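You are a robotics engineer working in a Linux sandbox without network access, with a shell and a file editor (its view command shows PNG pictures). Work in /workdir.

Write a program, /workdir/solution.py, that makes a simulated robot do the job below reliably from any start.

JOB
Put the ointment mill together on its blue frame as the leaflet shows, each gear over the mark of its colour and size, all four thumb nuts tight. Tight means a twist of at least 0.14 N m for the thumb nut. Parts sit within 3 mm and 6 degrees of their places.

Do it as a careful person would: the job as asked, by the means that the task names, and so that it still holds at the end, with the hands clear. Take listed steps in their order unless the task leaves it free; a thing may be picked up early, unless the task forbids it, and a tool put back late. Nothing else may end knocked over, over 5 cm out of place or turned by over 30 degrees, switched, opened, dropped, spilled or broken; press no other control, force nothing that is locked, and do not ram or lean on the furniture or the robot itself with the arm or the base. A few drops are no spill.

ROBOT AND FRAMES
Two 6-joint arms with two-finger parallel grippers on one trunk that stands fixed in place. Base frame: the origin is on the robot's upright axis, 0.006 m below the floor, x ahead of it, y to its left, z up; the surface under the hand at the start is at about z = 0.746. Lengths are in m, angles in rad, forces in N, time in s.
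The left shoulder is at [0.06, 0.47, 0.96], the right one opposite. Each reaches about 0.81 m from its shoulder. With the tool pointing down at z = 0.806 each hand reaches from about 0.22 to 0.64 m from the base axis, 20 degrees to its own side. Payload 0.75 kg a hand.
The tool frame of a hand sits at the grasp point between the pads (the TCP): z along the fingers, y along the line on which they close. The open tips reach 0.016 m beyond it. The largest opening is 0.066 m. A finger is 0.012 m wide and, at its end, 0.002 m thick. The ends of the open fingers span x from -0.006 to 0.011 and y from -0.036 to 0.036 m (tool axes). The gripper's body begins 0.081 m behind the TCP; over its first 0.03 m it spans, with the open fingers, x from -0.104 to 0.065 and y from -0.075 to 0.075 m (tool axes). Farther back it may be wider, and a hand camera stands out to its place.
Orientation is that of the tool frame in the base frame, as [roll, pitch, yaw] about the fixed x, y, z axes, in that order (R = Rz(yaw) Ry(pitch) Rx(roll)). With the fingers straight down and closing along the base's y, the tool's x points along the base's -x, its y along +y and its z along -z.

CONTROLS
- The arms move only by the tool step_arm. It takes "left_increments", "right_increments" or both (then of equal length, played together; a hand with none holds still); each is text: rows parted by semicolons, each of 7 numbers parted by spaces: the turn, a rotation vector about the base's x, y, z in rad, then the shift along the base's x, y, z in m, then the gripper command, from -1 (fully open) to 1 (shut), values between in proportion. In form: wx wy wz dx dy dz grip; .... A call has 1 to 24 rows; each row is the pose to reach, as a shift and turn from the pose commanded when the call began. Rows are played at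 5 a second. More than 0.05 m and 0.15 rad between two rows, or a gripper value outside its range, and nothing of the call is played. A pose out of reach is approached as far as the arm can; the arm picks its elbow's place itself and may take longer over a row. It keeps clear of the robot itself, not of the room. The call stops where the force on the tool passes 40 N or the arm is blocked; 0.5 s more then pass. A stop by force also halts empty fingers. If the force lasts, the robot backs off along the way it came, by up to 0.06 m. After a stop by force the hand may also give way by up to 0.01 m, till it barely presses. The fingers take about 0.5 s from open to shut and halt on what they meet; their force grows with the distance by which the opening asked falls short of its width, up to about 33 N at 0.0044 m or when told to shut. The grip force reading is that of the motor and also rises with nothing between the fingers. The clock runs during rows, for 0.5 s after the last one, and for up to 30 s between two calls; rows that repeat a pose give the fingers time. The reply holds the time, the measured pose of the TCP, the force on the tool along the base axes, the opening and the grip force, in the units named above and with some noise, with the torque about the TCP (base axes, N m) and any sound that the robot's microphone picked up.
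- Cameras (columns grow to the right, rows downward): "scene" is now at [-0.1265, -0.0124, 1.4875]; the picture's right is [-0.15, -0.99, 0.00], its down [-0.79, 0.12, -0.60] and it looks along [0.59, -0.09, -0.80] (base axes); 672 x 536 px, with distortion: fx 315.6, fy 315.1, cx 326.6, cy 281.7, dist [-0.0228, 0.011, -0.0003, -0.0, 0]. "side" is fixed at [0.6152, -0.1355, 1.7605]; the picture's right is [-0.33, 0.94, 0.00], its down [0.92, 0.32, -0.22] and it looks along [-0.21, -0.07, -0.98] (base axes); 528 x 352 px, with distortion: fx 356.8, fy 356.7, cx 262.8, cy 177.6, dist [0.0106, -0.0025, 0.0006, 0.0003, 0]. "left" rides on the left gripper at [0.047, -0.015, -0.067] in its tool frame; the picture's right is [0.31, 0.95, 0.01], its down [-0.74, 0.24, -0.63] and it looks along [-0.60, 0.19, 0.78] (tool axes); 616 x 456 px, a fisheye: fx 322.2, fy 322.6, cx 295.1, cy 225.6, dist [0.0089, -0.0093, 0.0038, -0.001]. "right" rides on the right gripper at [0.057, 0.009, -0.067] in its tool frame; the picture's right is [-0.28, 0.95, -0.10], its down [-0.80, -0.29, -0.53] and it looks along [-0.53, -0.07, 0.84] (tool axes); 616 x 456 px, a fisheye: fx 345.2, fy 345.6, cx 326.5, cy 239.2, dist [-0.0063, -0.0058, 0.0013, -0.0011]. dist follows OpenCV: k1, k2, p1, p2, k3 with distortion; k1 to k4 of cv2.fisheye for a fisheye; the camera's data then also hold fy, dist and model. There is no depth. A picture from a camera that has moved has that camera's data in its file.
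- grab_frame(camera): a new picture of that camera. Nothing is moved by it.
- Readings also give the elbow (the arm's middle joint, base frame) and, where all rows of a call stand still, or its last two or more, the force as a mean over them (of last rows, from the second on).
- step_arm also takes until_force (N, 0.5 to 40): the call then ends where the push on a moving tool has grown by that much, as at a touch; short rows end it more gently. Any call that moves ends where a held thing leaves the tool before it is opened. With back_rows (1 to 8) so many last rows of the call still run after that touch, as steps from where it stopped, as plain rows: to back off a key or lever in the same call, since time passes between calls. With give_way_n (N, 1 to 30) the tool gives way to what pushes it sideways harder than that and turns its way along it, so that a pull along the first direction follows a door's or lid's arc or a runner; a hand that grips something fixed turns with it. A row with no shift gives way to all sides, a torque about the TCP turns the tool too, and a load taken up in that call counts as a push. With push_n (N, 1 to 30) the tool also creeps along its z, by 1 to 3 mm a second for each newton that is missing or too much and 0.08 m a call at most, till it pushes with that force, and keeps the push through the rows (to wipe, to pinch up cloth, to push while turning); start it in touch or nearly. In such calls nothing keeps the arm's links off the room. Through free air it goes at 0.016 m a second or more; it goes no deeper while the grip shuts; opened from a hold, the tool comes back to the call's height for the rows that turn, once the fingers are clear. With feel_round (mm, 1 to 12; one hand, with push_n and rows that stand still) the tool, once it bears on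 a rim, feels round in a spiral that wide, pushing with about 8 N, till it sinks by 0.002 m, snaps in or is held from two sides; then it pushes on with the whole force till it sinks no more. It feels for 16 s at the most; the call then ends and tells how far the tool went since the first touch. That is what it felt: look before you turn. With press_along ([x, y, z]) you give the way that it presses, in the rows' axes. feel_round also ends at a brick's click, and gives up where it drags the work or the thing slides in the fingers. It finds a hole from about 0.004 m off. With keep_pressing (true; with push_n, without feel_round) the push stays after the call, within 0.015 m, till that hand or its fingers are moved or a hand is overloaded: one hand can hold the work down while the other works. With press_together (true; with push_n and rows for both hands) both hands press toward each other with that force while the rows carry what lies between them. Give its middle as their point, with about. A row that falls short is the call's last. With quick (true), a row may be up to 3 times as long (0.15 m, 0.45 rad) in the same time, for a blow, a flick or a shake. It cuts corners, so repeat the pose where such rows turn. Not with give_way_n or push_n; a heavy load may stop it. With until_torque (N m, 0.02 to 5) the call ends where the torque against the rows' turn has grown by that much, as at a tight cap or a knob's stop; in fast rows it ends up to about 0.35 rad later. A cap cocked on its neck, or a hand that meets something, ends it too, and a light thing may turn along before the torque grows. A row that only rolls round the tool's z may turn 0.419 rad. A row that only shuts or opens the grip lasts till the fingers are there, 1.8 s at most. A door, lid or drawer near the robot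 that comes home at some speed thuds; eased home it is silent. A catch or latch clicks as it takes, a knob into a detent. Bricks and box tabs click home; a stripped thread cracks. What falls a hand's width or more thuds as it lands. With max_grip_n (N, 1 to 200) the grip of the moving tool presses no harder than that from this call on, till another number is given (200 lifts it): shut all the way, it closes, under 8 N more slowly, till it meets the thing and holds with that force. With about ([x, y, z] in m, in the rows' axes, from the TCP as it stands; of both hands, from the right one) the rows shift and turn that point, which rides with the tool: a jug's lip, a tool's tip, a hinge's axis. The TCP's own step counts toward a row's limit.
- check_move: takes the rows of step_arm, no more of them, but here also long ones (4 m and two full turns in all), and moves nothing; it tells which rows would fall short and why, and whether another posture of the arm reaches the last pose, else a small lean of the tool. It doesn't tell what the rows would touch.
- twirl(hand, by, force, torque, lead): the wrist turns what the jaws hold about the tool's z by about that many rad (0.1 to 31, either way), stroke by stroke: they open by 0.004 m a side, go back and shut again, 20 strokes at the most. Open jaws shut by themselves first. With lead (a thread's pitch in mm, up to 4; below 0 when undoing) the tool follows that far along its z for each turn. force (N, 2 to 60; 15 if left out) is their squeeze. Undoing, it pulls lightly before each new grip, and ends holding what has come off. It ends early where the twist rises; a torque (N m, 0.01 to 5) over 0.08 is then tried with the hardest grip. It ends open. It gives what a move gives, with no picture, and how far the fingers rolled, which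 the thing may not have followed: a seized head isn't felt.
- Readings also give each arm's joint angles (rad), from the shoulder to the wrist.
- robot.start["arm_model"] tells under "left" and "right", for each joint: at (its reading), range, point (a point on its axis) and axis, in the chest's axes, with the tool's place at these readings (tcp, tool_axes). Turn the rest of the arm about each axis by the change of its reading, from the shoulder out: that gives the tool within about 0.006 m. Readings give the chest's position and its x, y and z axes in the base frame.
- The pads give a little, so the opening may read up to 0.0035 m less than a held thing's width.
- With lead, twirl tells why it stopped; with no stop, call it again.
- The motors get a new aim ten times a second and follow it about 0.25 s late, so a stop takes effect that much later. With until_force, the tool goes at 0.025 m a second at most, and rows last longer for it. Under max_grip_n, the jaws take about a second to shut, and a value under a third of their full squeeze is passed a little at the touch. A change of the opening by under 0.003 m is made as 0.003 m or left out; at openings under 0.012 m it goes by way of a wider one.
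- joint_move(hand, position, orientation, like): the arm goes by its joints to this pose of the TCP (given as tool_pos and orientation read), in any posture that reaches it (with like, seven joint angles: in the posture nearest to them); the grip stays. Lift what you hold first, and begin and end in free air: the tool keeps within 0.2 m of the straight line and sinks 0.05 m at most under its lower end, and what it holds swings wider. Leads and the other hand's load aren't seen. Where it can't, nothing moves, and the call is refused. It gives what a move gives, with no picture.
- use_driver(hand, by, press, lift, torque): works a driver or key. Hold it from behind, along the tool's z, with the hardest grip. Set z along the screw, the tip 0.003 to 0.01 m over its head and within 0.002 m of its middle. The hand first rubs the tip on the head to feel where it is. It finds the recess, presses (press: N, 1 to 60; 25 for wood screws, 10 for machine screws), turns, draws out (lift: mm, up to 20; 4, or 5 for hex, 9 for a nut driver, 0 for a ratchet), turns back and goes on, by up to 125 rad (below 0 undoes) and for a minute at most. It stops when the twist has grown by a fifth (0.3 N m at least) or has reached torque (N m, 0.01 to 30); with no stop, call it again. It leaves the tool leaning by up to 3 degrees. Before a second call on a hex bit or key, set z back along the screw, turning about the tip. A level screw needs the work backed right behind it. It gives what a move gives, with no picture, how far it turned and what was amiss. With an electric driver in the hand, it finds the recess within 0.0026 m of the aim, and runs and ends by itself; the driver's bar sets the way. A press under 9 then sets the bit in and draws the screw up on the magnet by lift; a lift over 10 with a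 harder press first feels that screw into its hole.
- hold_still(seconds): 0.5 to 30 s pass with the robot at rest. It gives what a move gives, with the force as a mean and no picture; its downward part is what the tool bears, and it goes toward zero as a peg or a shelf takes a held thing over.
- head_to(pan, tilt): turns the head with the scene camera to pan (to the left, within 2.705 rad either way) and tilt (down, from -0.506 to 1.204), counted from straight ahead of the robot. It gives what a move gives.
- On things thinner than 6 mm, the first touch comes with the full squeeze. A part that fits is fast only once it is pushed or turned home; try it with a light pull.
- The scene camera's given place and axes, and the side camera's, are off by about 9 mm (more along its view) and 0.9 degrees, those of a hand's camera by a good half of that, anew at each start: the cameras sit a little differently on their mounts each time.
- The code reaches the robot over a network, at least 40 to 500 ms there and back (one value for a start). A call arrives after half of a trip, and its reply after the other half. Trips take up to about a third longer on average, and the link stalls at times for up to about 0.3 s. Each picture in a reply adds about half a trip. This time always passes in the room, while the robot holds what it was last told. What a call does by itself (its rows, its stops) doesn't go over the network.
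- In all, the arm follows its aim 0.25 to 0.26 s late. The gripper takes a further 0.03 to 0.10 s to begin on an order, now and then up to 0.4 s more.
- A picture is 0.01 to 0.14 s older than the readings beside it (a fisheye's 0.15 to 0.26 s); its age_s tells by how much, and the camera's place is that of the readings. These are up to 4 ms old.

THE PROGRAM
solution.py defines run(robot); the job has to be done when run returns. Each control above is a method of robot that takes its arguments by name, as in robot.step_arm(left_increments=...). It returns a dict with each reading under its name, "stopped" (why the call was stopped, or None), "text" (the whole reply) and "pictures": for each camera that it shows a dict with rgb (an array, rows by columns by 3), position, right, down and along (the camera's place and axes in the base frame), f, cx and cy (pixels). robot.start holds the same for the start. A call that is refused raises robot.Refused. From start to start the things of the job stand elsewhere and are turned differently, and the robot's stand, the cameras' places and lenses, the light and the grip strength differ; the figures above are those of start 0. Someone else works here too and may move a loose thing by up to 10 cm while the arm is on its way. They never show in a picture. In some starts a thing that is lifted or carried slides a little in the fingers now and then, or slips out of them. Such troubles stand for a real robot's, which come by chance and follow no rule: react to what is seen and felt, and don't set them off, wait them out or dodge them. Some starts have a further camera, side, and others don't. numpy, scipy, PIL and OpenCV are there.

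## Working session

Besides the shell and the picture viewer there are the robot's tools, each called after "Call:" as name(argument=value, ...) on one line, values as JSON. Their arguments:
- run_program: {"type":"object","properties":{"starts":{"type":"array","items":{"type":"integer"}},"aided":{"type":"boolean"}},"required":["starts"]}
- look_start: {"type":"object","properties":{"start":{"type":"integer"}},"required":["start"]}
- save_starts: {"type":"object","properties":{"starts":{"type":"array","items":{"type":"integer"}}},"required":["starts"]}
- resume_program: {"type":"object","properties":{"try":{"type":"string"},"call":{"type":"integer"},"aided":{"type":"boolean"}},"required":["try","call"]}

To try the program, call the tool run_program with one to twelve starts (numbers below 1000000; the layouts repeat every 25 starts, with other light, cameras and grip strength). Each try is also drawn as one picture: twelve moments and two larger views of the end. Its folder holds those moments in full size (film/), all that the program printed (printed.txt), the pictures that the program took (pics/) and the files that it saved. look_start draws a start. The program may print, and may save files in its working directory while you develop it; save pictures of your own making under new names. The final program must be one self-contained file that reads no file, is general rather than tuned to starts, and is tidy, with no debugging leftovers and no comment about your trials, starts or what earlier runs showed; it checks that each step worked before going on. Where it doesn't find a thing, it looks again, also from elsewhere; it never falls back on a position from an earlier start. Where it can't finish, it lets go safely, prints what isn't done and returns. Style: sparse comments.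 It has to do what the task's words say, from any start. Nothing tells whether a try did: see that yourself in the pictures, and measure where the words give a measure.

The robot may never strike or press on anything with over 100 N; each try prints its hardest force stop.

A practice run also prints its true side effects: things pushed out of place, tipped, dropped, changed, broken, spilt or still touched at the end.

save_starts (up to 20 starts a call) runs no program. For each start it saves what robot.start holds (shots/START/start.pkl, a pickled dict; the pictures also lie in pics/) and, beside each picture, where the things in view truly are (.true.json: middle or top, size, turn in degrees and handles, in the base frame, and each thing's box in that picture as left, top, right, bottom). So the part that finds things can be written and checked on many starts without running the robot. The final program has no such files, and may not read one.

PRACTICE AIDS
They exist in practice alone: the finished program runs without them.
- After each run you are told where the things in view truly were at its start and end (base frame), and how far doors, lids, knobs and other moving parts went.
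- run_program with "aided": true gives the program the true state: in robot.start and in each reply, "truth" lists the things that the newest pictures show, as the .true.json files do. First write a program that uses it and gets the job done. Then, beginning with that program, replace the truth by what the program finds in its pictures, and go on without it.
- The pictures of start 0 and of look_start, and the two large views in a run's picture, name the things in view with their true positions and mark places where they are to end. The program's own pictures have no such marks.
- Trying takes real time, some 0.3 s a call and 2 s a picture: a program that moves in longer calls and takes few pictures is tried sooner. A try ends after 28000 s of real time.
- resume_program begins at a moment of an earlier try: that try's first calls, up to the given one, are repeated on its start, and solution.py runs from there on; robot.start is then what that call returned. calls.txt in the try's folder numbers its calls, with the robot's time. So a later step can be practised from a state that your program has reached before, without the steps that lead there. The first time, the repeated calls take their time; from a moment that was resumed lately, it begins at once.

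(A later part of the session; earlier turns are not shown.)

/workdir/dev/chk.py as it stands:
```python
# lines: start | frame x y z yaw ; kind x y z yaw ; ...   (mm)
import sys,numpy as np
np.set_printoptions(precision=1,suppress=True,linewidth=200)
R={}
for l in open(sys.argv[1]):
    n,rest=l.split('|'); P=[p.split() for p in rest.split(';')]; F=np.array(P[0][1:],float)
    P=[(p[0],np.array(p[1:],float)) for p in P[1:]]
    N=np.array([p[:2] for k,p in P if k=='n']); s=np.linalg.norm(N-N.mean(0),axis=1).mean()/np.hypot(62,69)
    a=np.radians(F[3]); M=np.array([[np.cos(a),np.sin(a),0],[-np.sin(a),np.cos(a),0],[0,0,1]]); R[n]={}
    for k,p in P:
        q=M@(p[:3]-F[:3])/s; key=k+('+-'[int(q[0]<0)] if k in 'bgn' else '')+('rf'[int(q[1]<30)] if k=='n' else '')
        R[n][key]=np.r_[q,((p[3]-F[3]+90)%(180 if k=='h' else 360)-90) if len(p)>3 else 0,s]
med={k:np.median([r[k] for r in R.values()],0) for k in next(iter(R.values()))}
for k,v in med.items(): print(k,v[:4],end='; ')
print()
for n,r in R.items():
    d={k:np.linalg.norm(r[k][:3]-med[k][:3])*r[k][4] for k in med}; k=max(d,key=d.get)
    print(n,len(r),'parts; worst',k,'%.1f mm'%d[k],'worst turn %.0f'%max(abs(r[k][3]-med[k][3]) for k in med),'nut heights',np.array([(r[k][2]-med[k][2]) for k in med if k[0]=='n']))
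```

Call:
run_program(starts=[303,304,305,306,307,308,309,310])

```text
start 303: the program ran to its end; ended at 1871 s after 1298 calls; force stops 0; side effects: none; picture: runs/051_start303/film.png
truly, at the start (base frame, m): mill frame middle [0.58, -0.146, 0.799], turned -97.0 degrees; drive roller middle [0.693, 0.117, 0.773], turned -80.0 degrees; feed roller middle [0.575, 0.104, 0.773], turned -80.0 degrees; outlet roller middle [0.636, 0.1, 0.775], turned -80.0 degrees; clamp bar middle [0.491, -0.27, 0.745], turned -105.0 degrees; gear guard middle [0.597, -0.386, 0.792], turned -86.0 degrees; clamp bar middle [0.596, -0.325, 0.745], turned -80.0 degrees; gear guard middle [0.611, -0.467, 0.792], turned 93.0 degrees; hopper middle [0.402, -0.365, 0.755], turned -103.0 degrees; outlet chute middle [0.321, -0.236, 0.77], turned -37.0 degrees; catch pot middle [0.392, 0.035, 0.75], turned -85.0 degrees; thumb nut middle [0.377, 0.149, 0.743], turned 155.0 degrees; thumb nut middle [0.422, 0.219, 0.743], turned 155.0 degrees; thumb nut middle [0.468, 0.177, 0.743], turned 151.0 degrees; thumb nut middle [0.439, 0.103, 0.743], turned 144.0 degrees; roller cradle middle [0.635, 0.107, 0.749], turned -80.0 degrees
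truly, at the end (base frame, m): mill frame middle [0.302, -0.032, 0.799], turned -93.0 degrees; drive roller middle [0.331, -0.035, 0.817], turned -93.0 degrees; feed roller middle [0.367, -0.03, 0.816], turned -93.0 degrees; outlet roller middle [0.295, -0.04, 0.819], turned -93.0 degrees; clamp bar middle [0.328, -0.092, 0.851], turned -93.0 degrees; gear guard middle [0.327, -0.116, 0.804], turned -93.0 degrees; clamp bar middle [0.335, 0.025, 0.851], turned -93.0 degrees; gear guard middle [0.336, 0.048, 0.804], turned 87.0 degrees; hopper middle [0.35, -0.034, 0.856], turned -93.0 degrees; outlet chute middle [0.256, -0.03, 0.781], turned -93.0 degrees; catch pot middle [0.219, -0.028, 0.762], turned -160.0 degrees; thumb nut middle [0.4, 0.021, 0.861], turned -134.0 degrees; thumb nut middle [0.262, -0.089, 0.861], turned -38.0 degrees; thumb nut middle [0.393, -0.096, 0.861], turned 97.0 degrees; thumb nut middle [0.269, 0.029, 0.861], turned -43.0 degrees; epidermis block middle [0.384, -0.495, 0.744], turned -90.0 degrees
The mill is together and its four thumb nuts are tight.

start 304: the program ran to its end; ended at 1714 s after 1171 calls; force stops 2, the hardest at 40 N; side effects: none; picture: runs/051_start304/film.png
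truly, at the start (base frame, m): mill frame middle [0.524, -0.017, 0.803], turned -93.0 degrees; drive roller middle [0.667, 0.185, 0.776], turned -100.0 degrees; feed roller middle [0.547, 0.214, 0.776], turned -100.0 degrees; outlet roller middle [0.605, 0.188, 0.778], turned -100.0 degrees; clamp bar middle [0.564, -0.158, 0.747], turned -87.0 degrees; gear guard middle [0.585, -0.298, 0.797], turned -75.0 degrees; clamp bar middle [0.547, -0.219, 0.747], turned -79.0 degrees; gear guard middle [0.633, -0.343, 0.797], turned 95.0 degrees; hopper middle [0.351, -0.234, 0.757], turned -120.0 degrees; outlet chute middle [0.331, -0.08, 0.773], turned 16.0 degrees; catch pot middle [0.354, 0.101, 0.752], turned -124.0 degrees; thumb nut middle [0.293, 0.192, 0.744], turned 177.0 degrees; thumb nut middle [0.388, 0.286, 0.744], turned -133.0 degrees; thumb nut middle [0.329, 0.216, 0.744], turned -148.0 degrees; thumb nut middle [0.45, 0.173, 0.744], turned 153.0 degrees; dermis block middle [0.446, -0.623, 0.757], turned -69.0 degrees
truly, at the end (base frame, m): mill frame middle [0.305, -0.03, 0.803], turned -91.0 degrees; drive roller middle [0.337, -0.031, 0.822], turned -91.0 degrees; feed roller middle [0.373, -0.023, 0.822], turned -91.0 degrees; outlet roller middle [0.299, -0.038, 0.824], turned -91.0 degrees; clamp bar middle [0.336, -0.091, 0.859], turned -91.0 degrees; gear guard middle [0.336, -0.117, 0.809], turned -91.0 degrees; clamp bar middle [0.337, 0.032, 0.859], turned -91.0 degrees; gear guard middle [0.337, 0.057, 0.809], turned 89.0 degrees; hopper middle [0.355, -0.029, 0.863], turned -91.0 degrees; outlet chute middle [0.257, -0.029, 0.785], turned -90.0 degrees; catch pot middle [0.219, -0.03, 0.764], turned 104.0 degrees; thumb nut middle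 [0.268, 0.032, 0.869], turned 147.0 degrees; thumb nut middle [0.404, -0.093, 0.869], turned 13.0 degrees; thumb nut middle [0.267, -0.091, 0.869], turned 130.0 degrees; thumb nut middle [0.406, 0.031, 0.869], turned 100.0 degrees; fat block middle [0.423, -0.49, 0.753], turned -132.0 degrees
The mill is together and its four thumb nuts are tight.

start 305: the program ran to its end; ended at 1588 s after 1151 calls; force stops 0; side effects: none; picture: runs/051_start305/film.png
truly, at the start (base frame, m): mill frame middle [0.517, -0.033, 0.812], turned -86.0 degrees; drive roller middle [0.625, 0.208, 0.787], turned -93.0 degrees; feed roller middle [0.511, 0.221, 0.786], turned -93.0 degrees; outlet roller middle [0.567, 0.204, 0.789], turned -93.0 degrees; clamp bar middle [0.578, -0.191, 0.759], turned -94.0 degrees; gear guard middle [0.6, -0.292, 0.806], turned -85.0 degrees; clamp bar middle [0.609, -0.246, 0.759], turned -91.0 degrees; gear guard middle [0.653, -0.345, 0.806], turned 89.0 degrees; hopper middle [0.391, -0.269, 0.769], turned -70.0 degrees; outlet chute middle [0.447, -0.194, 0.783], turned 16.0 degrees; catch pot middle [0.347, 0.069, 0.764], turned -73.0 degrees; thumb nut middle [0.363, 0.315, 0.757], turned 168.0 degrees; thumb nut middle [0.416, 0.285, 0.757], turned 156.0 degrees; thumb nut middle [0.322, 0.153, 0.757], turned -137.0 degrees; thumb nut middle [0.393, 0.125, 0.757], turned -160.0 degrees; dermis block middle [0.423, -0.638, 0.767], turned -147.0 degrees
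truly, at the end (base frame, m): mill frame middle [0.299, -0.034, 0.812], turned -89.0 degrees; drive roller middle [0.328, -0.034, 0.829], turned -89.0 degrees; feed roller middle [0.362, -0.024, 0.829], turned -89.0 degrees; outlet roller middle [0.294, -0.042, 0.831], turned -88.0 degrees; clamp bar middle [0.33, -0.09, 0.863], turned -89.0 degrees; gear guard middle [0.33, -0.114, 0.817], turned -89.0 degrees; clamp bar middle [0.327, 0.025, 0.863], turned -89.0 degrees; gear guard middle [0.326, 0.048, 0.817], turned 91.0 degrees; hopper middle [0.346, -0.032, 0.868], turned -89.0 degrees; outlet chute middle [0.253, -0.034, 0.795], turned -88.0 degrees; catch pot middle [0.218, -0.036, 0.776], turned 158.0 degrees; thumb nut middle [0.262, 0.023, 0.873], turned -1.0 degrees; thumb nut middle [0.393, -0.089, 0.873], turned 147.0 degrees; thumb nut middle [0.391, 0.026, 0.873], turned 82.0 degrees; thumb nut middle [0.265, -0.092, 0.873], turned 33.0 degrees; epidermis block middle [0.432, -0.429, 0.759], turned -95.0 degrees
The mill is together and its four thumb nuts are tight.

start 306: the program ran to its end; ended at 2190 s after 1290 calls; force stops 0; side effects: none; picture: runs/051_start306/film.png
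truly, at the start (base frame, m): mill frame middle [0.56, -0.125, 0.802], turned -90.0 degrees; drive roller middle [0.662, 0.08, 0.777], turned -91.0 degrees; feed roller middle [0.547, 0.09, 0.777], turned -91.0 degrees; outlet roller middle [0.604, 0.075, 0.779], turned -91.0 degrees; clamp bar middle [0.612, -0.276, 0.75], turned -76.0 degrees; gear guard middle [0.576, -0.392, 0.796], turned -72.0 degrees; clamp bar middle [0.598, -0.326, 0.75], turned -80.0 degrees; gear guard middle [0.595, -0.45, 0.796], turned 101.0 degrees; hopper middle [0.405, -0.365, 0.759], turned -123.0 degrees; outlet chute middle [0.375, -0.233, 0.774], turned 2.0 degrees; catch pot middle [0.388, -0.031, 0.755], turned -93.0 degrees; thumb nut middle [0.521, 0.202, 0.747], turned 152.0 degrees; thumb nut middle [0.35, 0.125, 0.747], turned 175.0 degrees; thumb nut middle [0.405, 0.064, 0.747], turned 171.0 degrees; thumb nut middle [0.468, 0.12, 0.747], turned 174.0 degrees; roller cradle middle [0.604, 0.082, 0.753], turned -91.0 degrees
truly, at the end (base frame, m): mill frame middle [0.31, -0.084, 0.802], turned -89.0 degrees; drive roller middle [0.339, -0.085, 0.82], turned -89.0 degrees; feed roller middle [0.373, -0.077, 0.819], turned -89.0 degrees; outlet roller middle [0.305, -0.092, 0.822], turned -89.0 degrees; clamp bar middle [0.339, -0.026, 0.854], turned -89.0 degrees; gear guard middle [0.338, -0.003, 0.807], turned 91.0 degrees; clamp bar middle [0.341, -0.141, 0.854], turned -89.0 degrees; gear guard middle [0.341, -0.164, 0.807], turned -89.0 degrees; hopper middle [0.357, -0.083, 0.858], turned -89.0 degrees; outlet chute middle [0.265, -0.085, 0.785], turned -89.0 degrees; catch pot middle [0.23, -0.086, 0.766], turned 101.0 degrees; thumb nut middle [0.402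, -0.025, 0.863], turned -142.0 degrees; thumb nut middle [0.276, -0.142, 0.863], turned 35.0 degrees; thumb nut middle [0.404, -0.141, 0.863], turned -69.0 degrees; thumb nut middle [0.274, -0.027, 0.863], turned -41.0 degrees; epidermis block middle [0.498, -0.522, 0.749], turned -121.0 degrees
The mill is together and its four thumb nuts are tight.

start 307: the program ran to its end; ended at 1637 s after 1170 calls; force stops 0; side effects: none; picture: runs/051_start307/film.png
truly, at the start (base frame, m): mill frame middle [0.518, -0.072, 0.813], turned -94.0 degrees; drive roller middle [0.652, 0.138, 0.787], turned -81.0 degrees; feed roller middle [0.533, 0.125, 0.786], turned -81.0 degrees; outlet roller middle [0.594, 0.121, 0.789], turned -81.0 degrees; clamp bar middle [0.587, -0.205, 0.759], turned -87.0 degrees; gear guard middle [0.555, -0.356, 0.807], turned -96.0 degrees; clamp bar middle [0.589, -0.313, 0.759], turned -94.0 degrees; gear guard middle [0.602, -0.405, 0.807], turned 97.0 degrees; hopper middle [0.331, -0.366, 0.769], turned -92.0 degrees; outlet chute middle [0.386, -0.229, 0.784], turned 4.0 degrees; catch pot middle [0.362, -0.027, 0.764], turned -141.0 degrees; thumb nut middle [0.363, 0.179, 0.756], turned -154.0 degrees; thumb nut middle [0.388, 0.265, 0.756], turned 154.0 degrees; thumb nut middle [0.404, 0.169, 0.756], turned -171.0 degrees; thumb nut middle [0.473, 0.086, 0.756], turned 172.0 degrees; roller cradle middle [0.593, 0.128, 0.762], turned -81.0 degrees
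truly, at the end (base frame, m): mill frame middle [0.309, -0.089, 0.813], turned -89.0 degrees; drive roller middle [0.339, -0.089, 0.831], turned -89.0 degrees; feed roller middle [0.375, -0.08, 0.831], turned -89.0 degrees; outlet roller middle [0.304, -0.097, 0.833], turned -89.0 degrees; clamp bar middle [0.34, -0.147, 0.866], turned -89.0 degrees; gear guard middle [0.34, -0.172, 0.818], turned -89.0 degrees; clamp bar middle [0.338, -0.028, 0.866], turned -89.0 degrees; gear guard middle [0.338, -0.005, 0.818], turned 91.0 degrees; hopper middle [0.357, -0.087, 0.871], turned -89.0 degrees; outlet chute middle [0.262, -0.089, 0.795], turned -89.0 degrees; catch pot middle [0.226, -0.089, 0.775], turned 28.0 degrees; thumb nut middle [0.271, -0.029, 0.876], turned -27.0 degrees; thumb nut middle [0.273, -0.149, 0.876], turned 152.0 degrees; thumb nut middle [0.404, -0.028, 0.876], turned -31.0 degrees; thumb nut middle [0.406, -0.147, 0.876], turned 113.0 degrees; epidermis block middle [0.414, -0.435, 0.757], turned -49.0 degrees
The mill is together and its four thumb nuts are tight.

start 308: the program ran to its end; ended at 1872 s after 1184 calls; force stops 0; side effects: none; picture: runs/051_start308/film.png
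truly, at the start (base frame, m): mill frame middle [0.483, -0.031, 0.811], turned -98.0 degrees; drive roller middle [0.649, 0.214, 0.784], turned -92.0 degrees; feed roller middle [0.525, 0.225, 0.783], turned -92.0 degrees; outlet roller middle [0.586, 0.209, 0.786], turned -92.0 degrees; clamp bar middle [0.603, -0.177, 0.754], turned -86.0 degrees; gear guard middle [0.608, -0.283, 0.804], turned -76.0 degrees; clamp bar middle [0.59, -0.224, 0.754], turned -85.0 degrees; gear guard middle [0.693, -0.355, 0.804], turned 82.0 degrees; hopper middle [0.428, -0.3, 0.765], turned -123.0 degrees; outlet chute middle [0.451, -0.199, 0.78], turned 4.0 degrees; catch pot middle [0.427, 0.136, 0.76], turned -55.0 degrees; thumb nut middle [0.355, 0.286, 0.752], turned -156.0 degrees; thumb nut middle [0.358, 0.174, 0.752], turned 169.0 degrees; thumb nut middle [0.321, 0.119, 0.752], turned 175.0 degrees; thumb nut middle [0.415, 0.24, 0.752], turned -151.0 degrees; dermis block middle [0.56, -0.377, 0.764], turned -39.0 degrees
truly, at the end (base frame, m): mill frame middle [0.324, -0.031, 0.811], turned -86.0 degrees; drive roller middle [0.355, -0.03, 0.83], turned -86.0 degrees; feed roller middle [0.392, -0.019, 0.829], turned -86.0 degrees; outlet roller middle [0.319, -0.039, 0.832], turned -86.0 degrees; clamp bar middle [0.36, -0.09, 0.866], turned -86.0 degrees; gear guard middle [0.362, -0.115, 0.816], turned -86.0 degrees; clamp bar middle [0.351, 0.034, 0.866], turned -86.0 degrees; gear guard middle [0.349, 0.058, 0.816], turned 94.0 degrees; hopper middle [0.374, -0.026, 0.871], turned -86.0 degrees; outlet chute middle [0.276, -0.034, 0.792], turned -86.0 degrees; catch pot middle [0.238, -0.038, 0.772], turned 19.0 degrees; thumb nut middle [0.291,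 -0.096, 0.876], turned 4.0 degrees; thumb nut middle [0.419, 0.038, 0.876], turned 130.0 degrees; thumb nut middle [0.282, 0.028, 0.876], turned -46.0 degrees; thumb nut middle [0.428, -0.086, 0.876], turned 73.0 degrees; epidermis block middle [0.403, -0.433, 0.752], turned -59.0 degrees
The mill is together and its four thumb nuts are tight.

start 309: the program ran to its end; ended at 2159 s after 1253 calls; force stops 1, the hardest at 40 N; side effects: none; picture: runs/051_start309/film.png
truly, at the start (base frame, m): mill frame middle [0.51, -0.201, 0.802], turned -103.0 degrees; drive roller middle [0.595, 0.073, 0.777], turned -99.0 degrees; feed roller middle [0.481, 0.098, 0.777], turned -99.0 degrees; outlet roller middle [0.536, 0.075, 0.779], turned -99.0 degrees; clamp bar middle [0.561, -0.341, 0.75], turned -106.0 degrees; gear guard middle [0.534, -0.451, 0.796], turned -78.0 degrees; clamp bar middle [0.569, -0.395, 0.75], turned -99.0 degrees; gear guard middle [0.559, -0.507, 0.796], turned 85.0 degrees; hopper middle [0.359, -0.446, 0.76], turned -109.0 degrees; outlet chute middle [0.342, -0.323, 0.774], turned -15.0 degrees; catch pot middle [0.391, -0.028, 0.755], turned -61.0 degrees; thumb nut middle [0.278, 0.027, 0.747], turned 180.0 degrees; thumb nut middle [0.311, 0.063, 0.747], turned -177.0 degrees; thumb nut middle [0.316, -0.017, 0.747], turned 177.0 degrees; thumb nut middle [0.459, -0.015, 0.747], turned -173.0 degrees; roller cradle middle [0.537, 0.082, 0.753], turned -99.0 degrees
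truly, at the end (base frame, m): mill frame middle [0.306, -0.111, 0.802], turned -94.0 degrees; drive roller middle [0.334, -0.113, 0.82], turned -94.0 degrees; feed roller middle [0.37, -0.108, 0.82], turned -94.0 degrees; outlet roller middle [0.299, -0.118, 0.822], turned -94.0 degrees; clamp bar middle [0.331, -0.17, 0.854], turned -94.0 degrees; gear guard middle [0.329, -0.194, 0.808], turned -94.0 degrees; clamp bar middle [0.339, -0.055, 0.854], turned -94.0 degrees; gear guard middle [0.341, -0.032, 0.808], turned 86.0 degrees; hopper middle [0.352, -0.113, 0.858], turned -94.0 degrees; outlet chute middle [0.26, -0.108, 0.785], turned -95.0 degrees; catch pot middle [0.225, -0.104, 0.766], turned -176.0 degrees; thumb nut middle [0.274, -0.051, 0.864], turned 113.0 degrees; thumb nut middle [0.266, -0.166, 0.864], turned 126.0 degrees; thumb nut middle [0.403, -0.06, 0.864], turned 71.0 degrees; thumb nut middle [0.395, -0.175, 0.864], turned 74.0 degrees; epidermis block middle [0.413, -0.579, 0.749], turned -64.0 degrees
The mill is together and its four thumb nuts are tight.

start 310: the program ran to its end; ended at 1765 s after 1339 calls; force stops 0; side effects: none; picture: runs/051_start310/film.png
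truly, at the start (base frame, m): mill frame middle [0.494, -0.155, 0.811], turned -102.0 degrees; drive roller middle [0.578, 0.07, 0.786], turned -107.0 degrees; feed roller middle [0.468, 0.11, 0.785], turned -107.0 degrees; outlet roller middle [0.52, 0.08, 0.787], turned -107.0 degrees; clamp bar middle [0.539, -0.314, 0.758], turned -84.0 degrees; gear guard middle [0.575, -0.435, 0.805], turned -100.0 degrees; clamp bar middle [0.533, -0.359, 0.758], turned -91.0 degrees; gear guard middle [0.544, -0.496, 0.805], turned 102.0 degrees; hopper middle [0.311, -0.458, 0.768], turned -71.0 degrees; outlet chute middle [0.334, -0.311, 0.782], turned 8.0 degrees; catch pot middle [0.356, 0.014, 0.763], turned -90.0 degrees; thumb nut middle [0.262, 0.077, 0.755], turned -166.0 degrees; thumb nut middle [0.395, 0.139, 0.755], turned -173.0 degrees; thumb nut middle [0.267, -0.058, 0.755], turned -164.0 degrees; thumb nut middle [0.36, -0.066, 0.755], turned 140.0 degrees; roller cradle middle [0.522, 0.086, 0.762], turned -107.0 degrees
truly, at the end (base frame, m): mill frame middle [0.308, -0.093, 0.811], turned -97.0 degrees; drive roller middle [0.336, -0.097, 0.829], turned -97.0 degrees; feed roller middle [0.372, -0.093, 0.828], turned -96.0 degrees; outlet roller middle [0.301, -0.098, 0.831], turned -96.0 degrees; clamp bar middle [0.344, -0.037, 0.863], turned -97.0 degrees; gear guard middle [0.328, -0.177, 0.816], turned -97.0 degrees; clamp bar middle [0.33, -0.153, 0.863], turned -97.0 degrees; gear guard middle [0.346, -0.015, 0.816], turned 83.0 degrees; hopper middle [0.354, -0.097, 0.868], turned 83.0 degrees; outlet chute middle [0.262, -0.087, 0.794], turned -96.0 degrees; catch pot middle [0.227, -0.083, 0.774], turned 153.0 degrees; thumb nut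 middle [0.279, -0.031, 0.873], turned -81.0 degrees; thumb nut middle [0.395, -0.161, 0.873], turned -134.0 degrees; thumb nut middle [0.265, -0.147, 0.873], turned -80.0 degrees; thumb nut middle [0.408, -0.045, 0.873], turned -156.0 degrees; epidermis block middle [0.369, -0.602, 0.757], turned -124.0 degrees
The mill is together and its four thumb nuts are tight.
```

```bash
cd /workdir && cmp solution.py tmp/final_051.py && echo "final in place"; cat > tmp/end.txt <<'E'
303|F 302 -32 799 -93;d 331 -35 817 -93;f 367 -30 816 -93;o 295 -40 819 -93;b 328 -92 851 -93;g 327 -116 804 -93;b 335 25 851 -93;g 336 48 804 87;h 350 -34 856 -93;c 256 -30 781 -93;p 219 -28 762;n 400 21 861;n 262 -89 861;n 393 -96 861;n 269 29 861
304|F 305 -30 803 -91;d 337 -31 822 -91;f 373 -23 822 -91;o 299 -38 824 -91;b 336 -91 859 -91;g 336 -117 809 -91;b 337 32 859 -91;g 337 57 809 89;h 355 -29 863 -91;c 257 -29 785 -90;p 219 -30 764;n 268 32 869;n 404 -93 869;n 267 -91 869;n 406 31 869
305|F 299 -34 812 -89;d 328 -34 829 -89;f 362 -24 829 -89;o 294 -42 831 -88;b 330 -90 863 -89;g 330 -114 817 -89;b 327 25 863 -89;g 326 48 817 91;h 346 -32 868 -89;c 253 -34 795 -88;p 218 -36 776;n 262 23 873;n 393 -89 873;n 391 26 873;n 265 -92 873
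306|F 310 -84 802 -89;d 339 -85 820 -89;f 373 -77 819 -89;o 305 -92 822 -89;b 339 -26 854 -89;g 338 -3 807 91;b 341 -141 854 -89;g 341 -164 807 -89;h 357 -83 858 -89;c 265 -85 785 -89;p 230 -86 766;n 402 -25 863;n 276 -142 863;n 404 -141 863;n 274 -27 863
307|F 309 -89 813 -89;d 339 -89 831 -89;f 375 -80 831 -89;o 304 -97 833 -89;b 340 -147 866 -89;g 340 -172 818 -89;b 338 -28 866 -89;g 338 -5 818 91;h 357 -87 871 -89;c 262 -89 795 -89;p 226 -89 775;n 271 -29 876;n 273 -149 876;n 404 -28 876;n 406 -147 876
308|F 324 -31 811 -86;d 355 -30 830 -86;f 392 -19 829 -86;o 319 -39 832 -86;b 360 -90 866 -86;g 362 -115 816 -86;b 351 34 866 -86;g 349 58 816 94;h 374 -26 871 -86;c 276 -34 792 -86;p 238 -38 772;n 291 -96 876;n 419 38 876;n 282 28 876;n 428 -86 876
309|F 306 -111 802 -94;d 334 -113 820 -94;f 370 -108 820 -94;o 299 -118 822 -94;b 331 -170 854 -94;g 329 -194 808 -94;b 339 -55 854 -94;g 341 -32 808 86;h 352 -113 858 -94;c 260 -108 785 -95;p 225 -104 766;n 274 -51 864;n 266 -166 864;n 403 -60 864;n 395 -175 864
310|F 308 -93 811 -97;d 336 -97 829 -97;f 372 -93 828 -96;o 301 -98 831 -96;b 344 -37 863 -97;g 328 -177 816 -97;b 330 -153 863 -97;g 346 -15 816 83;h 354 -97 868 83;c 262 -87 794 -96;p 227 -83 774;n 279 -31 873;n 395 -161 873;n 265 -147 873;n 408 -45 873
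E
python3 dev/chk.py tmp/end.txt | tail -8
```

```text
final in place
303 14 parts; worst f 2.3 mm worst turn 0 nut heights [-0.4 -0.4 -0.4 -0.4]
304 14 parts; worst b+ 1.3 mm worst turn 1 nut heights [0.6 0.6 0.6 0.6]
305 14 parts; worst f 1.4 mm worst turn 1 nut heights [-0. -0. -0. -0.]
306 14 parts; worst f 1.6 mm worst turn 0 nut heights [0. 0. 0. 0.]
307 14 parts; worst p 2.0 mm worst turn 0 nut heights [-0.3 -0.3 -0.3 -0.3]
308 14 parts; worst n+f 1.1 mm worst turn 0 nut heights [-0.5 -0.5 -0.5 -0.5]
309 14 parts; worst p 1.9 mm worst turn 1 nut heights [0.8 0.8 0.8 0.8]
310 14 parts; worst o 2.1 mm worst turn 1 nut heights [0.1 0.1 0.1 0.1]
```

Call:
run_program(starts=[311,312,313,314,315,316,317,318])

```text
start 311: the program ran to its end; ended at 2266 s after 1039 calls; force stops 23, the hardest at 44 N; side effects: none; picture: runs/052_start311/film.png
truly, at the start (base frame, m): mill frame middle [0.498, -0.108, 0.796], turned -94.0 degrees; drive roller middle [0.669, 0.134, 0.77], turned -98.0 degrees; feed roller middle [0.548, 0.157, 0.769], turned -98.0 degrees; outlet roller middle [0.607, 0.135, 0.772], turned -98.0 degrees; clamp bar middle [0.589, -0.254, 0.741], turned -102.0 degrees; gear guard middle [0.585, -0.373, 0.79], turned -87.0 degrees; clamp bar middle [0.565, -0.305, 0.741], turned -108.0 degrees; gear guard middle [0.54, -0.424, 0.79], turned 80.0 degrees; hopper middle [0.393, -0.373, 0.751], turned -81.0 degrees; outlet chute middle [0.383, -0.248, 0.766], turned -4.0 degrees; catch pot middle [0.379, 0.048, 0.746], turned -95.0 degrees; thumb nut middle [0.335, 0.128, 0.738], turned -165.0 degrees; thumb nut middle [0.396, 0.214, 0.738], turned 160.0 degrees; thumb nut middle [0.422, 0.171, 0.738], turned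 -169.0 degrees; thumb nut middle [0.449, 0.102, 0.738], turned 162.0 degrees; roller cradle middle [0.608, 0.142, 0.745], turned -98.0 degrees
truly, at the end (base frame, m): mill frame middle [0.308, -0.102, 0.796], turned -90.0 degrees; drive roller middle [0.609, 0.187, 0.768], turned -68.0 degrees; feed roller middle [0.471, 0.215, 0.767], turned -95.0 degrees; outlet roller middle [0.535, 0.191, 0.769], turned -94.0 degrees; clamp bar middle [0.589, -0.254, 0.741], turned -102.0 degrees; gear guard middle [0.585, -0.373, 0.79], turned -87.0 degrees; clamp bar middle [0.565, -0.305, 0.741], turned -108.0 degrees; gear guard middle [0.54, -0.424, 0.79], turned 80.0 degrees; hopper middle [0.393, -0.373, 0.751], turned -81.0 degrees; outlet chute middle [0.383, -0.248, 0.766], turned -4.0 degrees; catch pot middle [0.379, 0.048, 0.746], turned -95.0 degrees; thumb nut middle [0.335, 0.128, 0.738], turned -165.0 degrees; thumb nut middle [0.396, 0.214, 0.738], turned 160.0 degrees; thumb nut middle [0.42, 0.171, 0.738], turned -168.0 degrees; thumb nut middle [0.487, 0.035, 0.738], turned 162.0 degrees; epidermis block middle [0.416, -0.494, 0.74], turned -95.0 degrees
Giving up: the drive roller lies another way round.
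Not done: fit the drive roller, fit the feed roller, fit the outlet roller, fit the pot, fit the chute, fit the guard, fit the guard, fit the clamp bar, fit the clamp bar, fit the thumb nut, fit the thumb nut, fit the thumb nut, fit the thumb nut, fit the hopper.

start 312: the program ran to its end; ended at 1732 s after 1144 calls; force stops 0; side effects: none; picture: runs/052_start312/film.png
truly, at the start (base frame, m): mill frame middle [0.469, -0.146, 0.813], turned -100.0 degrees; drive roller middle [0.628, 0.102, 0.787], turned -81.0 degrees; feed roller middle [0.51, 0.091, 0.786], turned -81.0 degrees; outlet roller middle [0.571, 0.086, 0.789], turned -81.0 degrees; clamp bar middle [0.545, -0.298, 0.759], turned -91.0 degrees; gear guard middle [0.493, -0.4, 0.807], turned -82.0 degrees; clamp bar middle [0.537, -0.338, 0.759], turned -88.0 degrees; gear guard middle [0.546, -0.458, 0.807], turned 87.0 degrees; hopper middle [0.321, -0.421, 0.769], turned -87.0 degrees; outlet chute middle [0.361, -0.31, 0.784], turned -18.0 degrees; catch pot middle [0.344, 0.006, 0.764], turned -87.0 degrees; thumb nut middle [0.291, 0.121, 0.756], turned -140.0 degrees; thumb nut middle [0.392, 0.166, 0.756], turned -168.0 degrees; thumb nut middle [0.362, 0.098, 0.756], turned -175.0 degrees; thumb nut middle [0.422, 0.045, 0.756], turned 157.0 degrees; roller cradle middle [0.57, 0.093, 0.762], turned -81.0 degrees
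truly, at the end (base frame, m): mill frame middle [0.305, -0.095, 0.813], turned -93.0 degrees; drive roller middle [0.335, -0.097, 0.831], turned -93.0 degrees; feed roller middle [0.371, -0.09, 0.831], turned -93.0 degrees; outlet roller middle [0.3, -0.102, 0.833], turned -93.0 degrees; clamp bar middle [0.333, -0.155, 0.866], turned -93.0 degrees; gear guard middle [0.331, -0.18, 0.818], turned -93.0 degrees; clamp bar middle [0.338, -0.036, 0.866], turned -93.0 degrees; gear guard middle [0.34, -0.012, 0.818], turned 87.0 degrees; hopper middle [0.354, -0.096, 0.871], turned -93.0 degrees; outlet chute middle [0.259, -0.092, 0.795], turned -94.0 degrees; catch pot middle [0.222, -0.09, 0.775], turned 161.0 degrees; thumb nut middle [0.398, -0.159, 0.876], turned 72.0 degrees; thumb nut middle [0.266, -0.152, 0.876], turned -158.0 degrees; thumb nut middle [0.272, -0.033, 0.876], turned 37.0 degrees; thumb nut middle [0.404, -0.04, 0.876], turned 74.0 degrees; epidermis block middle [0.38, -0.535, 0.757], turned -113.0 degrees
The mill is together and its four thumb nuts are tight.

start 313: the program ran to its end; ended at 1571 s after 1086 calls; force stops 0; side effects: none; picture: runs/052_start313/film.png
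truly, at the start (base frame, m): mill frame middle [0.512, -0.063, 0.806], turned -87.0 degrees; drive roller middle [0.652, 0.131, 0.781], turned -106.0 degrees; feed roller middle [0.541, 0.17, 0.78], turned -105.0 degrees; outlet roller middle [0.594, 0.14, 0.783], turned -106.0 degrees; clamp bar middle [0.602, -0.19, 0.753], turned -87.0 degrees; gear guard middle [0.672, -0.335, 0.8], turned -113.0 degrees; clamp bar middle [0.585, -0.264, 0.753], turned -90.0 degrees; gear guard middle [0.622, -0.39, 0.8], turned 73.0 degrees; hopper middle [0.396, -0.36, 0.763], turned -78.0 degrees; outlet chute middle [0.438, -0.24, 0.778], turned -21.0 degrees; catch pot middle [0.319, 0.083, 0.758], turned -122.0 degrees; thumb nut middle [0.293, 0.13, 0.751], turned 174.0 degrees; thumb nut middle [0.332, 0.199, 0.751], turned 168.0 degrees; thumb nut middle [0.371, 0.132, 0.751], turned -163.0 degrees; thumb nut middle [0.443, 0.097, 0.751], turned 176.0 degrees; roller cradle middle [0.596, 0.147, 0.757], turned -106.0 degrees
truly, at the end (base frame, m): mill frame middle [0.301, -0.079, 0.806], turned -89.0 degrees; drive roller middle [0.329, -0.079, 0.824], turned -89.0 degrees; feed roller middle [0.365, -0.071, 0.824], turned -89.0 degrees; outlet roller middle [0.295, -0.086, 0.826], turned -89.0 degrees; clamp bar middle [0.331, -0.136, 0.859], turned -89.0 degrees; gear guard middle [0.332, -0.16, 0.811], turned -89.0 degrees; clamp bar middle [0.329, -0.02, 0.859], turned -89.0 degrees; gear guard middle [0.329, 0.004, 0.811], turned 91.0 degrees; hopper middle [0.347, -0.077, 0.863], turned -89.0 degrees; outlet chute middle [0.255, -0.079, 0.789], turned -89.0 degrees; catch pot middle [0.218, -0.08, 0.769], turned 109.0 degrees; thumb nut middle [0.396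, -0.135, 0.868], turned 69.0 degrees; thumb nut middle [0.266, -0.138, 0.868], turned -165.0 degrees; thumb nut middle [0.394, -0.018, 0.868], turned 83.0 degrees; thumb nut middle [0.264, -0.021, 0.868], turned 43.0 degrees; fat block middle [0.417, -0.529, 0.76], turned -33.0 degrees
The mill is together and its four thumb nuts are tight.

start 314: the program ran to its end; ended at 1561 s after 1066 calls; force stops 1, the hardest at 40 N; side effects: none; picture: runs/052_start314/film.png
truly, at the start (base frame, m): mill frame middle [0.516, -0.033, 0.809], turned -108.0 degrees; drive roller middle [0.621, 0.218, 0.782], turned -86.0 degrees; feed roller middle [0.497, 0.217, 0.782], turned -86.0 degrees; outlet roller middle [0.56, 0.207, 0.784], turned -86.0 degrees; clamp bar middle [0.519, -0.182, 0.753], turned -96.0 degrees; gear guard middle [0.53, -0.301, 0.803], turned -93.0 degrees; clamp bar middle [0.548, -0.24, 0.753], turned -96.0 degrees; gear guard middle [0.501, -0.369, 0.803], turned 79.0 degrees; hopper middle [0.309, -0.268, 0.764], turned -69.0 degrees; outlet chute middle [0.358, -0.158, 0.779], turned -8.0 degrees; catch pot middle [0.326, 0.034, 0.759], turned -137.0 degrees; thumb nut middle [0.327, 0.244, 0.751], turned -134.0 degrees; thumb nut middle [0.428, 0.306, 0.751], turned 150.0 degrees; thumb nut middle [0.305, 0.176, 0.751], turned -156.0 degrees; thumb nut middle [0.362, 0.173, 0.751], turned 146.0 degrees; epidermis block middle [0.361, -0.383, 0.752], turned -150.0 degrees
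truly, at the end (base frame, m): mill frame middle [0.321, -0.014, 0.809], turned -87.0 degrees; drive roller middle [0.352, -0.013, 0.828], turned -87.0 degrees; feed roller middle [0.388, -0.003, 0.828], turned -87.0 degrees; outlet roller middle [0.316, -0.022, 0.83], turned -87.0 degrees; clamp bar middle [0.356, -0.074, 0.864], turned -87.0 degrees; gear guard middle [0.357, -0.099, 0.815], turned -87.0 degrees; clamp bar middle [0.35, 0.049, 0.864], turned -87.0 degrees; gear guard middle [0.348, 0.073, 0.815], turned 93.0 degrees; hopper middle [0.371, -0.011, 0.869], turned -87.0 degrees; outlet chute middle [0.273, -0.016, 0.791], turned -87.0 degrees; catch pot middle [0.235, -0.018, 0.771], turned 95.0 degrees; thumb nut middle [0.281, 0.045, 0.874], turned -155.0 degrees; thumb nut middle [0.423, -0.071, 0.874], turned -69.0 degrees; thumb nut middle [0.287, -0.078, 0.874], turned -176.0 degrees; thumb nut middle [0.417, 0.052, 0.874], turned 166.0 degrees; fat block middle [0.359, -0.505, 0.759], turned -87.0 degrees
The mill is together and its four thumb nuts are tight.

start 315: the program ran to its end; ended at 1770 s after 1164 calls; force stops 0; side effects: none; picture: runs/052_start315/film.png
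truly, at the start (base frame, m): mill frame middle [0.533, -0.119, 0.806], turned -88.0 degrees; drive roller middle [0.617, 0.134, 0.779], turned -83.0 degrees; feed roller middle [0.496, 0.126, 0.779], turned -83.0 degrees; outlet roller middle [0.558, 0.119, 0.781], turned -83.0 degrees; clamp bar middle [0.557, -0.246, 0.751], turned -91.0 degrees; gear guard middle [0.53, -0.378, 0.8], turned -71.0 degrees; clamp bar middle [0.586, -0.295, 0.751], turned -89.0 degrees; gear guard middle [0.629, -0.436, 0.8], turned 84.0 degrees; hopper middle [0.378, -0.344, 0.761], turned -41.0 degrees; outlet chute middle [0.284, -0.132, 0.776], turned -31.0 degrees; catch pot middle [0.358, 0.087, 0.756], turned -119.0 degrees; thumb nut middle [0.275, 0.095, 0.748], turned -155.0 degrees; thumb nut middle [0.328, 0.224, 0.748], turned -179.0 degrees; thumb nut middle [0.26, 0.051, 0.748], turned 172.0 degrees; thumb nut middle [0.427, 0.151, 0.748], turned -134.0 degrees; roller cradle middle [0.557, 0.127, 0.754], turned -83.0 degrees
truly, at the end (base frame, m): mill frame middle [0.309, -0.093, 0.806], turned -90.0 degrees; drive roller middle [0.339, -0.094, 0.825], turned -90.0 degrees; feed roller middle [0.375, -0.087, 0.824], turned -90.0 degrees; outlet roller middle [0.303, -0.102, 0.826], turned -90.0 degrees; clamp bar middle [0.34, -0.154, 0.86], turned -90.0 degrees; gear guard middle [0.34, -0.179, 0.811], turned -90.0 degrees; clamp bar middle [0.338, -0.032, 0.86], turned -89.0 degrees; gear guard middle [0.339, -0.008, 0.811], turned 90.0 degrees; hopper middle [0.357, -0.093, 0.865], turned 91.0 degrees; outlet chute middle [0.261, -0.094, 0.788], turned -90.0 degrees; catch pot middle [0.224, -0.094, 0.768], turned 111.0 degrees; thumb nut middle [0.271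, -0.033, 0.87], turned -27.0 degrees; thumb nut middle [0.272, -0.154, 0.87], turned 130.0 degrees; thumb nut middle [0.406, -0.032, 0.87], turned 20.0 degrees; thumb nut middle [0.407, -0.154, 0.87], turned 80.0 degrees; epidermis block middle [0.39, -0.494, 0.749], turned -144.0 degrees
The mill is together and its four thumb nuts are tight.

start 316: the program ran to its end; ended at 1822 s after 1215 calls; force stops 0; side effects: none; picture: runs/052_start316/film.png
truly, at the start (base frame, m): mill frame middle [0.503, -0.112, 0.805], turned -101.0 degrees; drive roller middle [0.673, 0.057, 0.778], turned -115.0 degrees; feed roller middle [0.567, 0.113, 0.778], turned -115.0 degrees; outlet roller middle [0.616, 0.075, 0.78], turned -115.0 degrees; clamp bar middle [0.577, -0.255, 0.75], turned -98.0 degrees; gear guard middle [0.605, -0.38, 0.798], turned -84.0 degrees; clamp bar middle [0.554, -0.327, 0.75], turned -87.0 degrees; gear guard middle [0.619, -0.442, 0.798], turned 89.0 degrees; hopper middle [0.414, -0.378, 0.76], turned -111.0 degrees; outlet chute middle [0.421, -0.257, 0.775], turned -17.0 degrees; catch pot middle [0.407, 0.111, 0.755], turned -68.0 degrees; thumb nut middle [0.433, 0.226, 0.747], turned -164.0 degrees; thumb nut middle [0.49, 0.205, 0.747], turned 175.0 degrees; thumb nut middle [0.417, 0.05, 0.747], turned -171.0 degrees; thumb nut middle [0.484, 0.09, 0.747], turned -136.0 degrees; roller cradle middle [0.619, 0.082, 0.754], turned -115.0 degrees
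truly, at the end (base frame, m): mill frame middle [0.308, -0.091, 0.805], turned -91.0 degrees; drive roller middle [0.338, -0.093, 0.823], turned -91.0 degrees; feed roller middle [0.374, -0.084, 0.822], turned -91.0 degrees; outlet roller middle [0.303, -0.098, 0.825], turned -91.0 degrees; clamp bar middle [0.337, -0.151, 0.858], turned -91.0 degrees; gear guard middle [0.337, -0.175, 0.81], turned -91.0 degrees; clamp bar middle [0.339, -0.031, 0.858], turned -91.0 degrees; gear guard middle [0.34, -0.007, 0.81], turned 89.0 degrees; hopper middle [0.355, -0.092, 0.863], turned -91.0 degrees; outlet chute middle [0.26, -0.09, 0.787], turned -91.0 degrees; catch pot middle [0.223, -0.089, 0.767], turned 160.0 degrees; thumb nut middle [0.27, -0.15, 0.868], turned -33.0 degrees; thumb nut middle [0.404, -0.153, 0.868], turned -102.0 degrees; thumb nut middle [0.406, -0.033, 0.868], turned -168.0 degrees; thumb nut middle [0.272, -0.03, 0.868], turned -107.0 degrees; epidermis block middle [0.375, -0.504, 0.748], turned -88.0 degrees
The mill is together and its four thumb nuts are tight.

start 317: the program ran to its end; ended at 1924 s after 1132 calls; force stops 0; side effects: none; picture: runs/052_start317/film.png
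truly, at the start (base frame, m): mill frame middle [0.507, -0.092, 0.806], turned -100.0 degrees; drive roller middle [0.623, 0.149, 0.779], turned -105.0 degrees; feed roller middle [0.506, 0.186, 0.779], turned -104.0 degrees; outlet roller middle [0.562, 0.156, 0.781], turned -104.0 degrees; clamp bar middle [0.549, -0.235, 0.75], turned -94.0 degrees; gear guard middle [0.608, -0.359, 0.8], turned -98.0 degrees; clamp bar middle [0.541, -0.292, 0.75], turned -102.0 degrees; gear guard middle [0.562, -0.41, 0.8], turned 60.0 degrees; hopper middle [0.385, -0.37, 0.761], turned -63.0 degrees; outlet chute middle [0.401, -0.245, 0.776], turned 9.0 degrees; catch pot middle [0.302, -0.006, 0.756], turned -65.0 degrees; thumb nut middle [0.271, 0.101, 0.748], turned -162.0 degrees; thumb nut middle [0.337, 0.137, 0.748], turned -155.0 degrees; thumb nut middle [0.348, 0.187, 0.748], turned 144.0 degrees; thumb nut middle [0.418, 0.108, 0.748], turned 161.0 degrees; roller cradle middle [0.563, 0.164, 0.754], turned -104.0 degrees
truly, at the end (base frame, m): mill frame middle [0.312, -0.091, 0.806], turned -92.0 degrees; drive roller middle [0.342, -0.093, 0.825], turned -92.0 degrees; feed roller middle [0.38, -0.086, 0.824], turned -92.0 degrees; outlet roller middle [0.305, -0.097, 0.827], turned -93.0 degrees; clamp bar middle [0.345, -0.03, 0.861], turned -93.0 degrees; gear guard middle [0.346, -0.006, 0.812], turned 88.0 degrees; clamp bar middle [0.34, -0.153, 0.861], turned -93.0 degrees; gear guard middle [0.339, -0.178, 0.812], turned -93.0 degrees; hopper middle [0.361, -0.092, 0.866], turned 88.0 degrees; outlet chute middle [0.263, -0.089, 0.788], turned -93.0 degrees; catch pot middle [0.226, -0.088, 0.767], turned -178.0 degrees; thumb nut middle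 [0.276, -0.028, 0.871], turned 91.0 degrees; thumb nut middle [0.408, -0.156, 0.871], turned 134.0 degrees; thumb nut middle [0.272, -0.151, 0.871], turned -85.0 degrees; thumb nut middle [0.413, -0.033, 0.871], turned 138.0 degrees; epidermis block middle [0.415, -0.491, 0.748], turned -94.0 degrees
The mill is together and its four thumb nuts are tight.

start 318: the program ran to its end; ended at 1598 s after 1151 calls; force stops 0; side effects: none; picture: runs/052_start318/film.png
truly, at the start (base frame, m): mill frame middle [0.506, -0.061, 0.802], turned -84.0 degrees; drive roller middle [0.629, 0.16, 0.776], turned -103.0 degrees; feed roller middle [0.515, 0.193, 0.776], turned -103.0 degrees; outlet roller middle [0.569, 0.166, 0.778], turned -103.0 degrees; clamp bar middle [0.597, -0.192, 0.748], turned -71.0 degrees; gear guard middle [0.572, -0.306, 0.796], turned -84.0 degrees; clamp bar middle [0.58, -0.255, 0.748], turned -88.0 degrees; gear guard middle [0.647, -0.364, 0.796], turned 97.0 degrees; hopper middle [0.352, -0.345, 0.758], turned -105.0 degrees; outlet chute middle [0.324, -0.169, 0.773], turned -6.0 degrees; catch pot middle [0.417, 0.111, 0.753], turned -68.0 degrees; thumb nut middle [0.317, 0.238, 0.745], turned 164.0 degrees; thumb nut middle [0.445, 0.259, 0.745], turned -161.0 degrees; thumb nut middle [0.298, 0.049, 0.745], turned -160.0 degrees; thumb nut middle [0.367, 0.16, 0.745], turned 156.0 degrees; dermis block middle [0.442, -0.67, 0.757], turned -38.0 degrees
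truly, at the end (base frame, m): mill frame middle [0.303, -0.09, 0.802], turned -88.0 degrees; drive roller middle [0.332, -0.089, 0.82], turned -88.0 degrees; feed roller middle [0.367, -0.08, 0.819], turned -88.0 degrees; outlet roller middle [0.297, -0.098, 0.822], turned -88.0 degrees; clamp bar middle [0.335, -0.147, 0.855], turned -88.0 degrees; gear guard middle [0.329, -0.005, 0.807], turned 92.0 degrees; clamp bar middle [0.33, -0.029, 0.855], turned -88.0 degrees; gear guard middle [0.335, -0.172, 0.807], turned -88.0 degrees; hopper middle [0.351, -0.087, 0.859], turned -88.0 degrees; outlet chute middle [0.256, -0.091, 0.784], turned -89.0 degrees; catch pot middle [0.22, -0.093, 0.765], turned 164.0 degrees; thumb nut middle [0.269, -0.15, 0.864], turned -151.0 degrees; thumb nut middle [0.4, -0.145, 0.864], turned -159.0 degrees; thumb nut middle [0.264, -0.032, 0.864], turned 85.0 degrees; thumb nut middle [0.396, -0.027, 0.864], turned 21.0 degrees; epidermis block middle [0.459, -0.424, 0.746], turned -144.0 degrees
The mill is together and its four thumb nuts are tight.
```

```bash
cd /workdir && cmp solution.py tmp/final_051.py && echo "final in place"; d=runs/052_start311; ls $d/pics/*.png | wc -l; grep joint_move $d/calls.txt | awk '{printf "%s@%s ", $1,$2}'; echo; awk '{if ($2-t>25) printf "%s@%s ", $1,$2; t=$2}' $d/calls.txt; echo; ls $d/pics | grep png | sed 's/.png//; s/_left/l/; s/_right/r/' | tr '\n' ' ' | cut -c1-520
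```

```text
final in place
178
2@3.9 4@7.2 185@311.6 274@523.7 336@652.8 386@771.8 418@854.0 508@1045.0 564@1184.8 650@1370.2 698@1487.3 750@1597.9 798@1703.2 846@1807.6 931@1991.7 981@2111.4 1026@2212.0 
60@141.8 195@362.0 244@463.5 303@597.4 346@701.4 396@820.3 428@904.1 469@993.3 518@1093.0 574@1234.9 616@1324.7 660@1420.5 708@1535.6 760@1646.3 808@1751.8 856@1856.1 898@1947.6 941@2039.0 991@2159.9 1036@2259.9 
000l 000r 000_scene 000_side 008_scene 012l 017l 021l 024l 029l 033l 037l 040l 045r 049r 053r 057r 061r 065r 068r 072r 077l 080l 091l 095l 1002l 1007l 1015l 1021l 1027l 1043l 1046l 1050l 1053l 1057l 1065l 1069l 1074l 1089l 1092l 1096l 1099l 110l 114l 118l 137l 142l 145l 156r 159r 186l 187r 192l 195l 207l 215l 219l 223l 228l 232l 242l 246l 253l 268l 271l 276l 281l 285l 294l 303l 313l 332l 335l 339l 343l 346l 353l 357l 363l 377l 380l 385l 389l 393l 400l 405l 414l 430l 433l 438l 441l 445l 456l 464l 467l 472l 475l 478l
```

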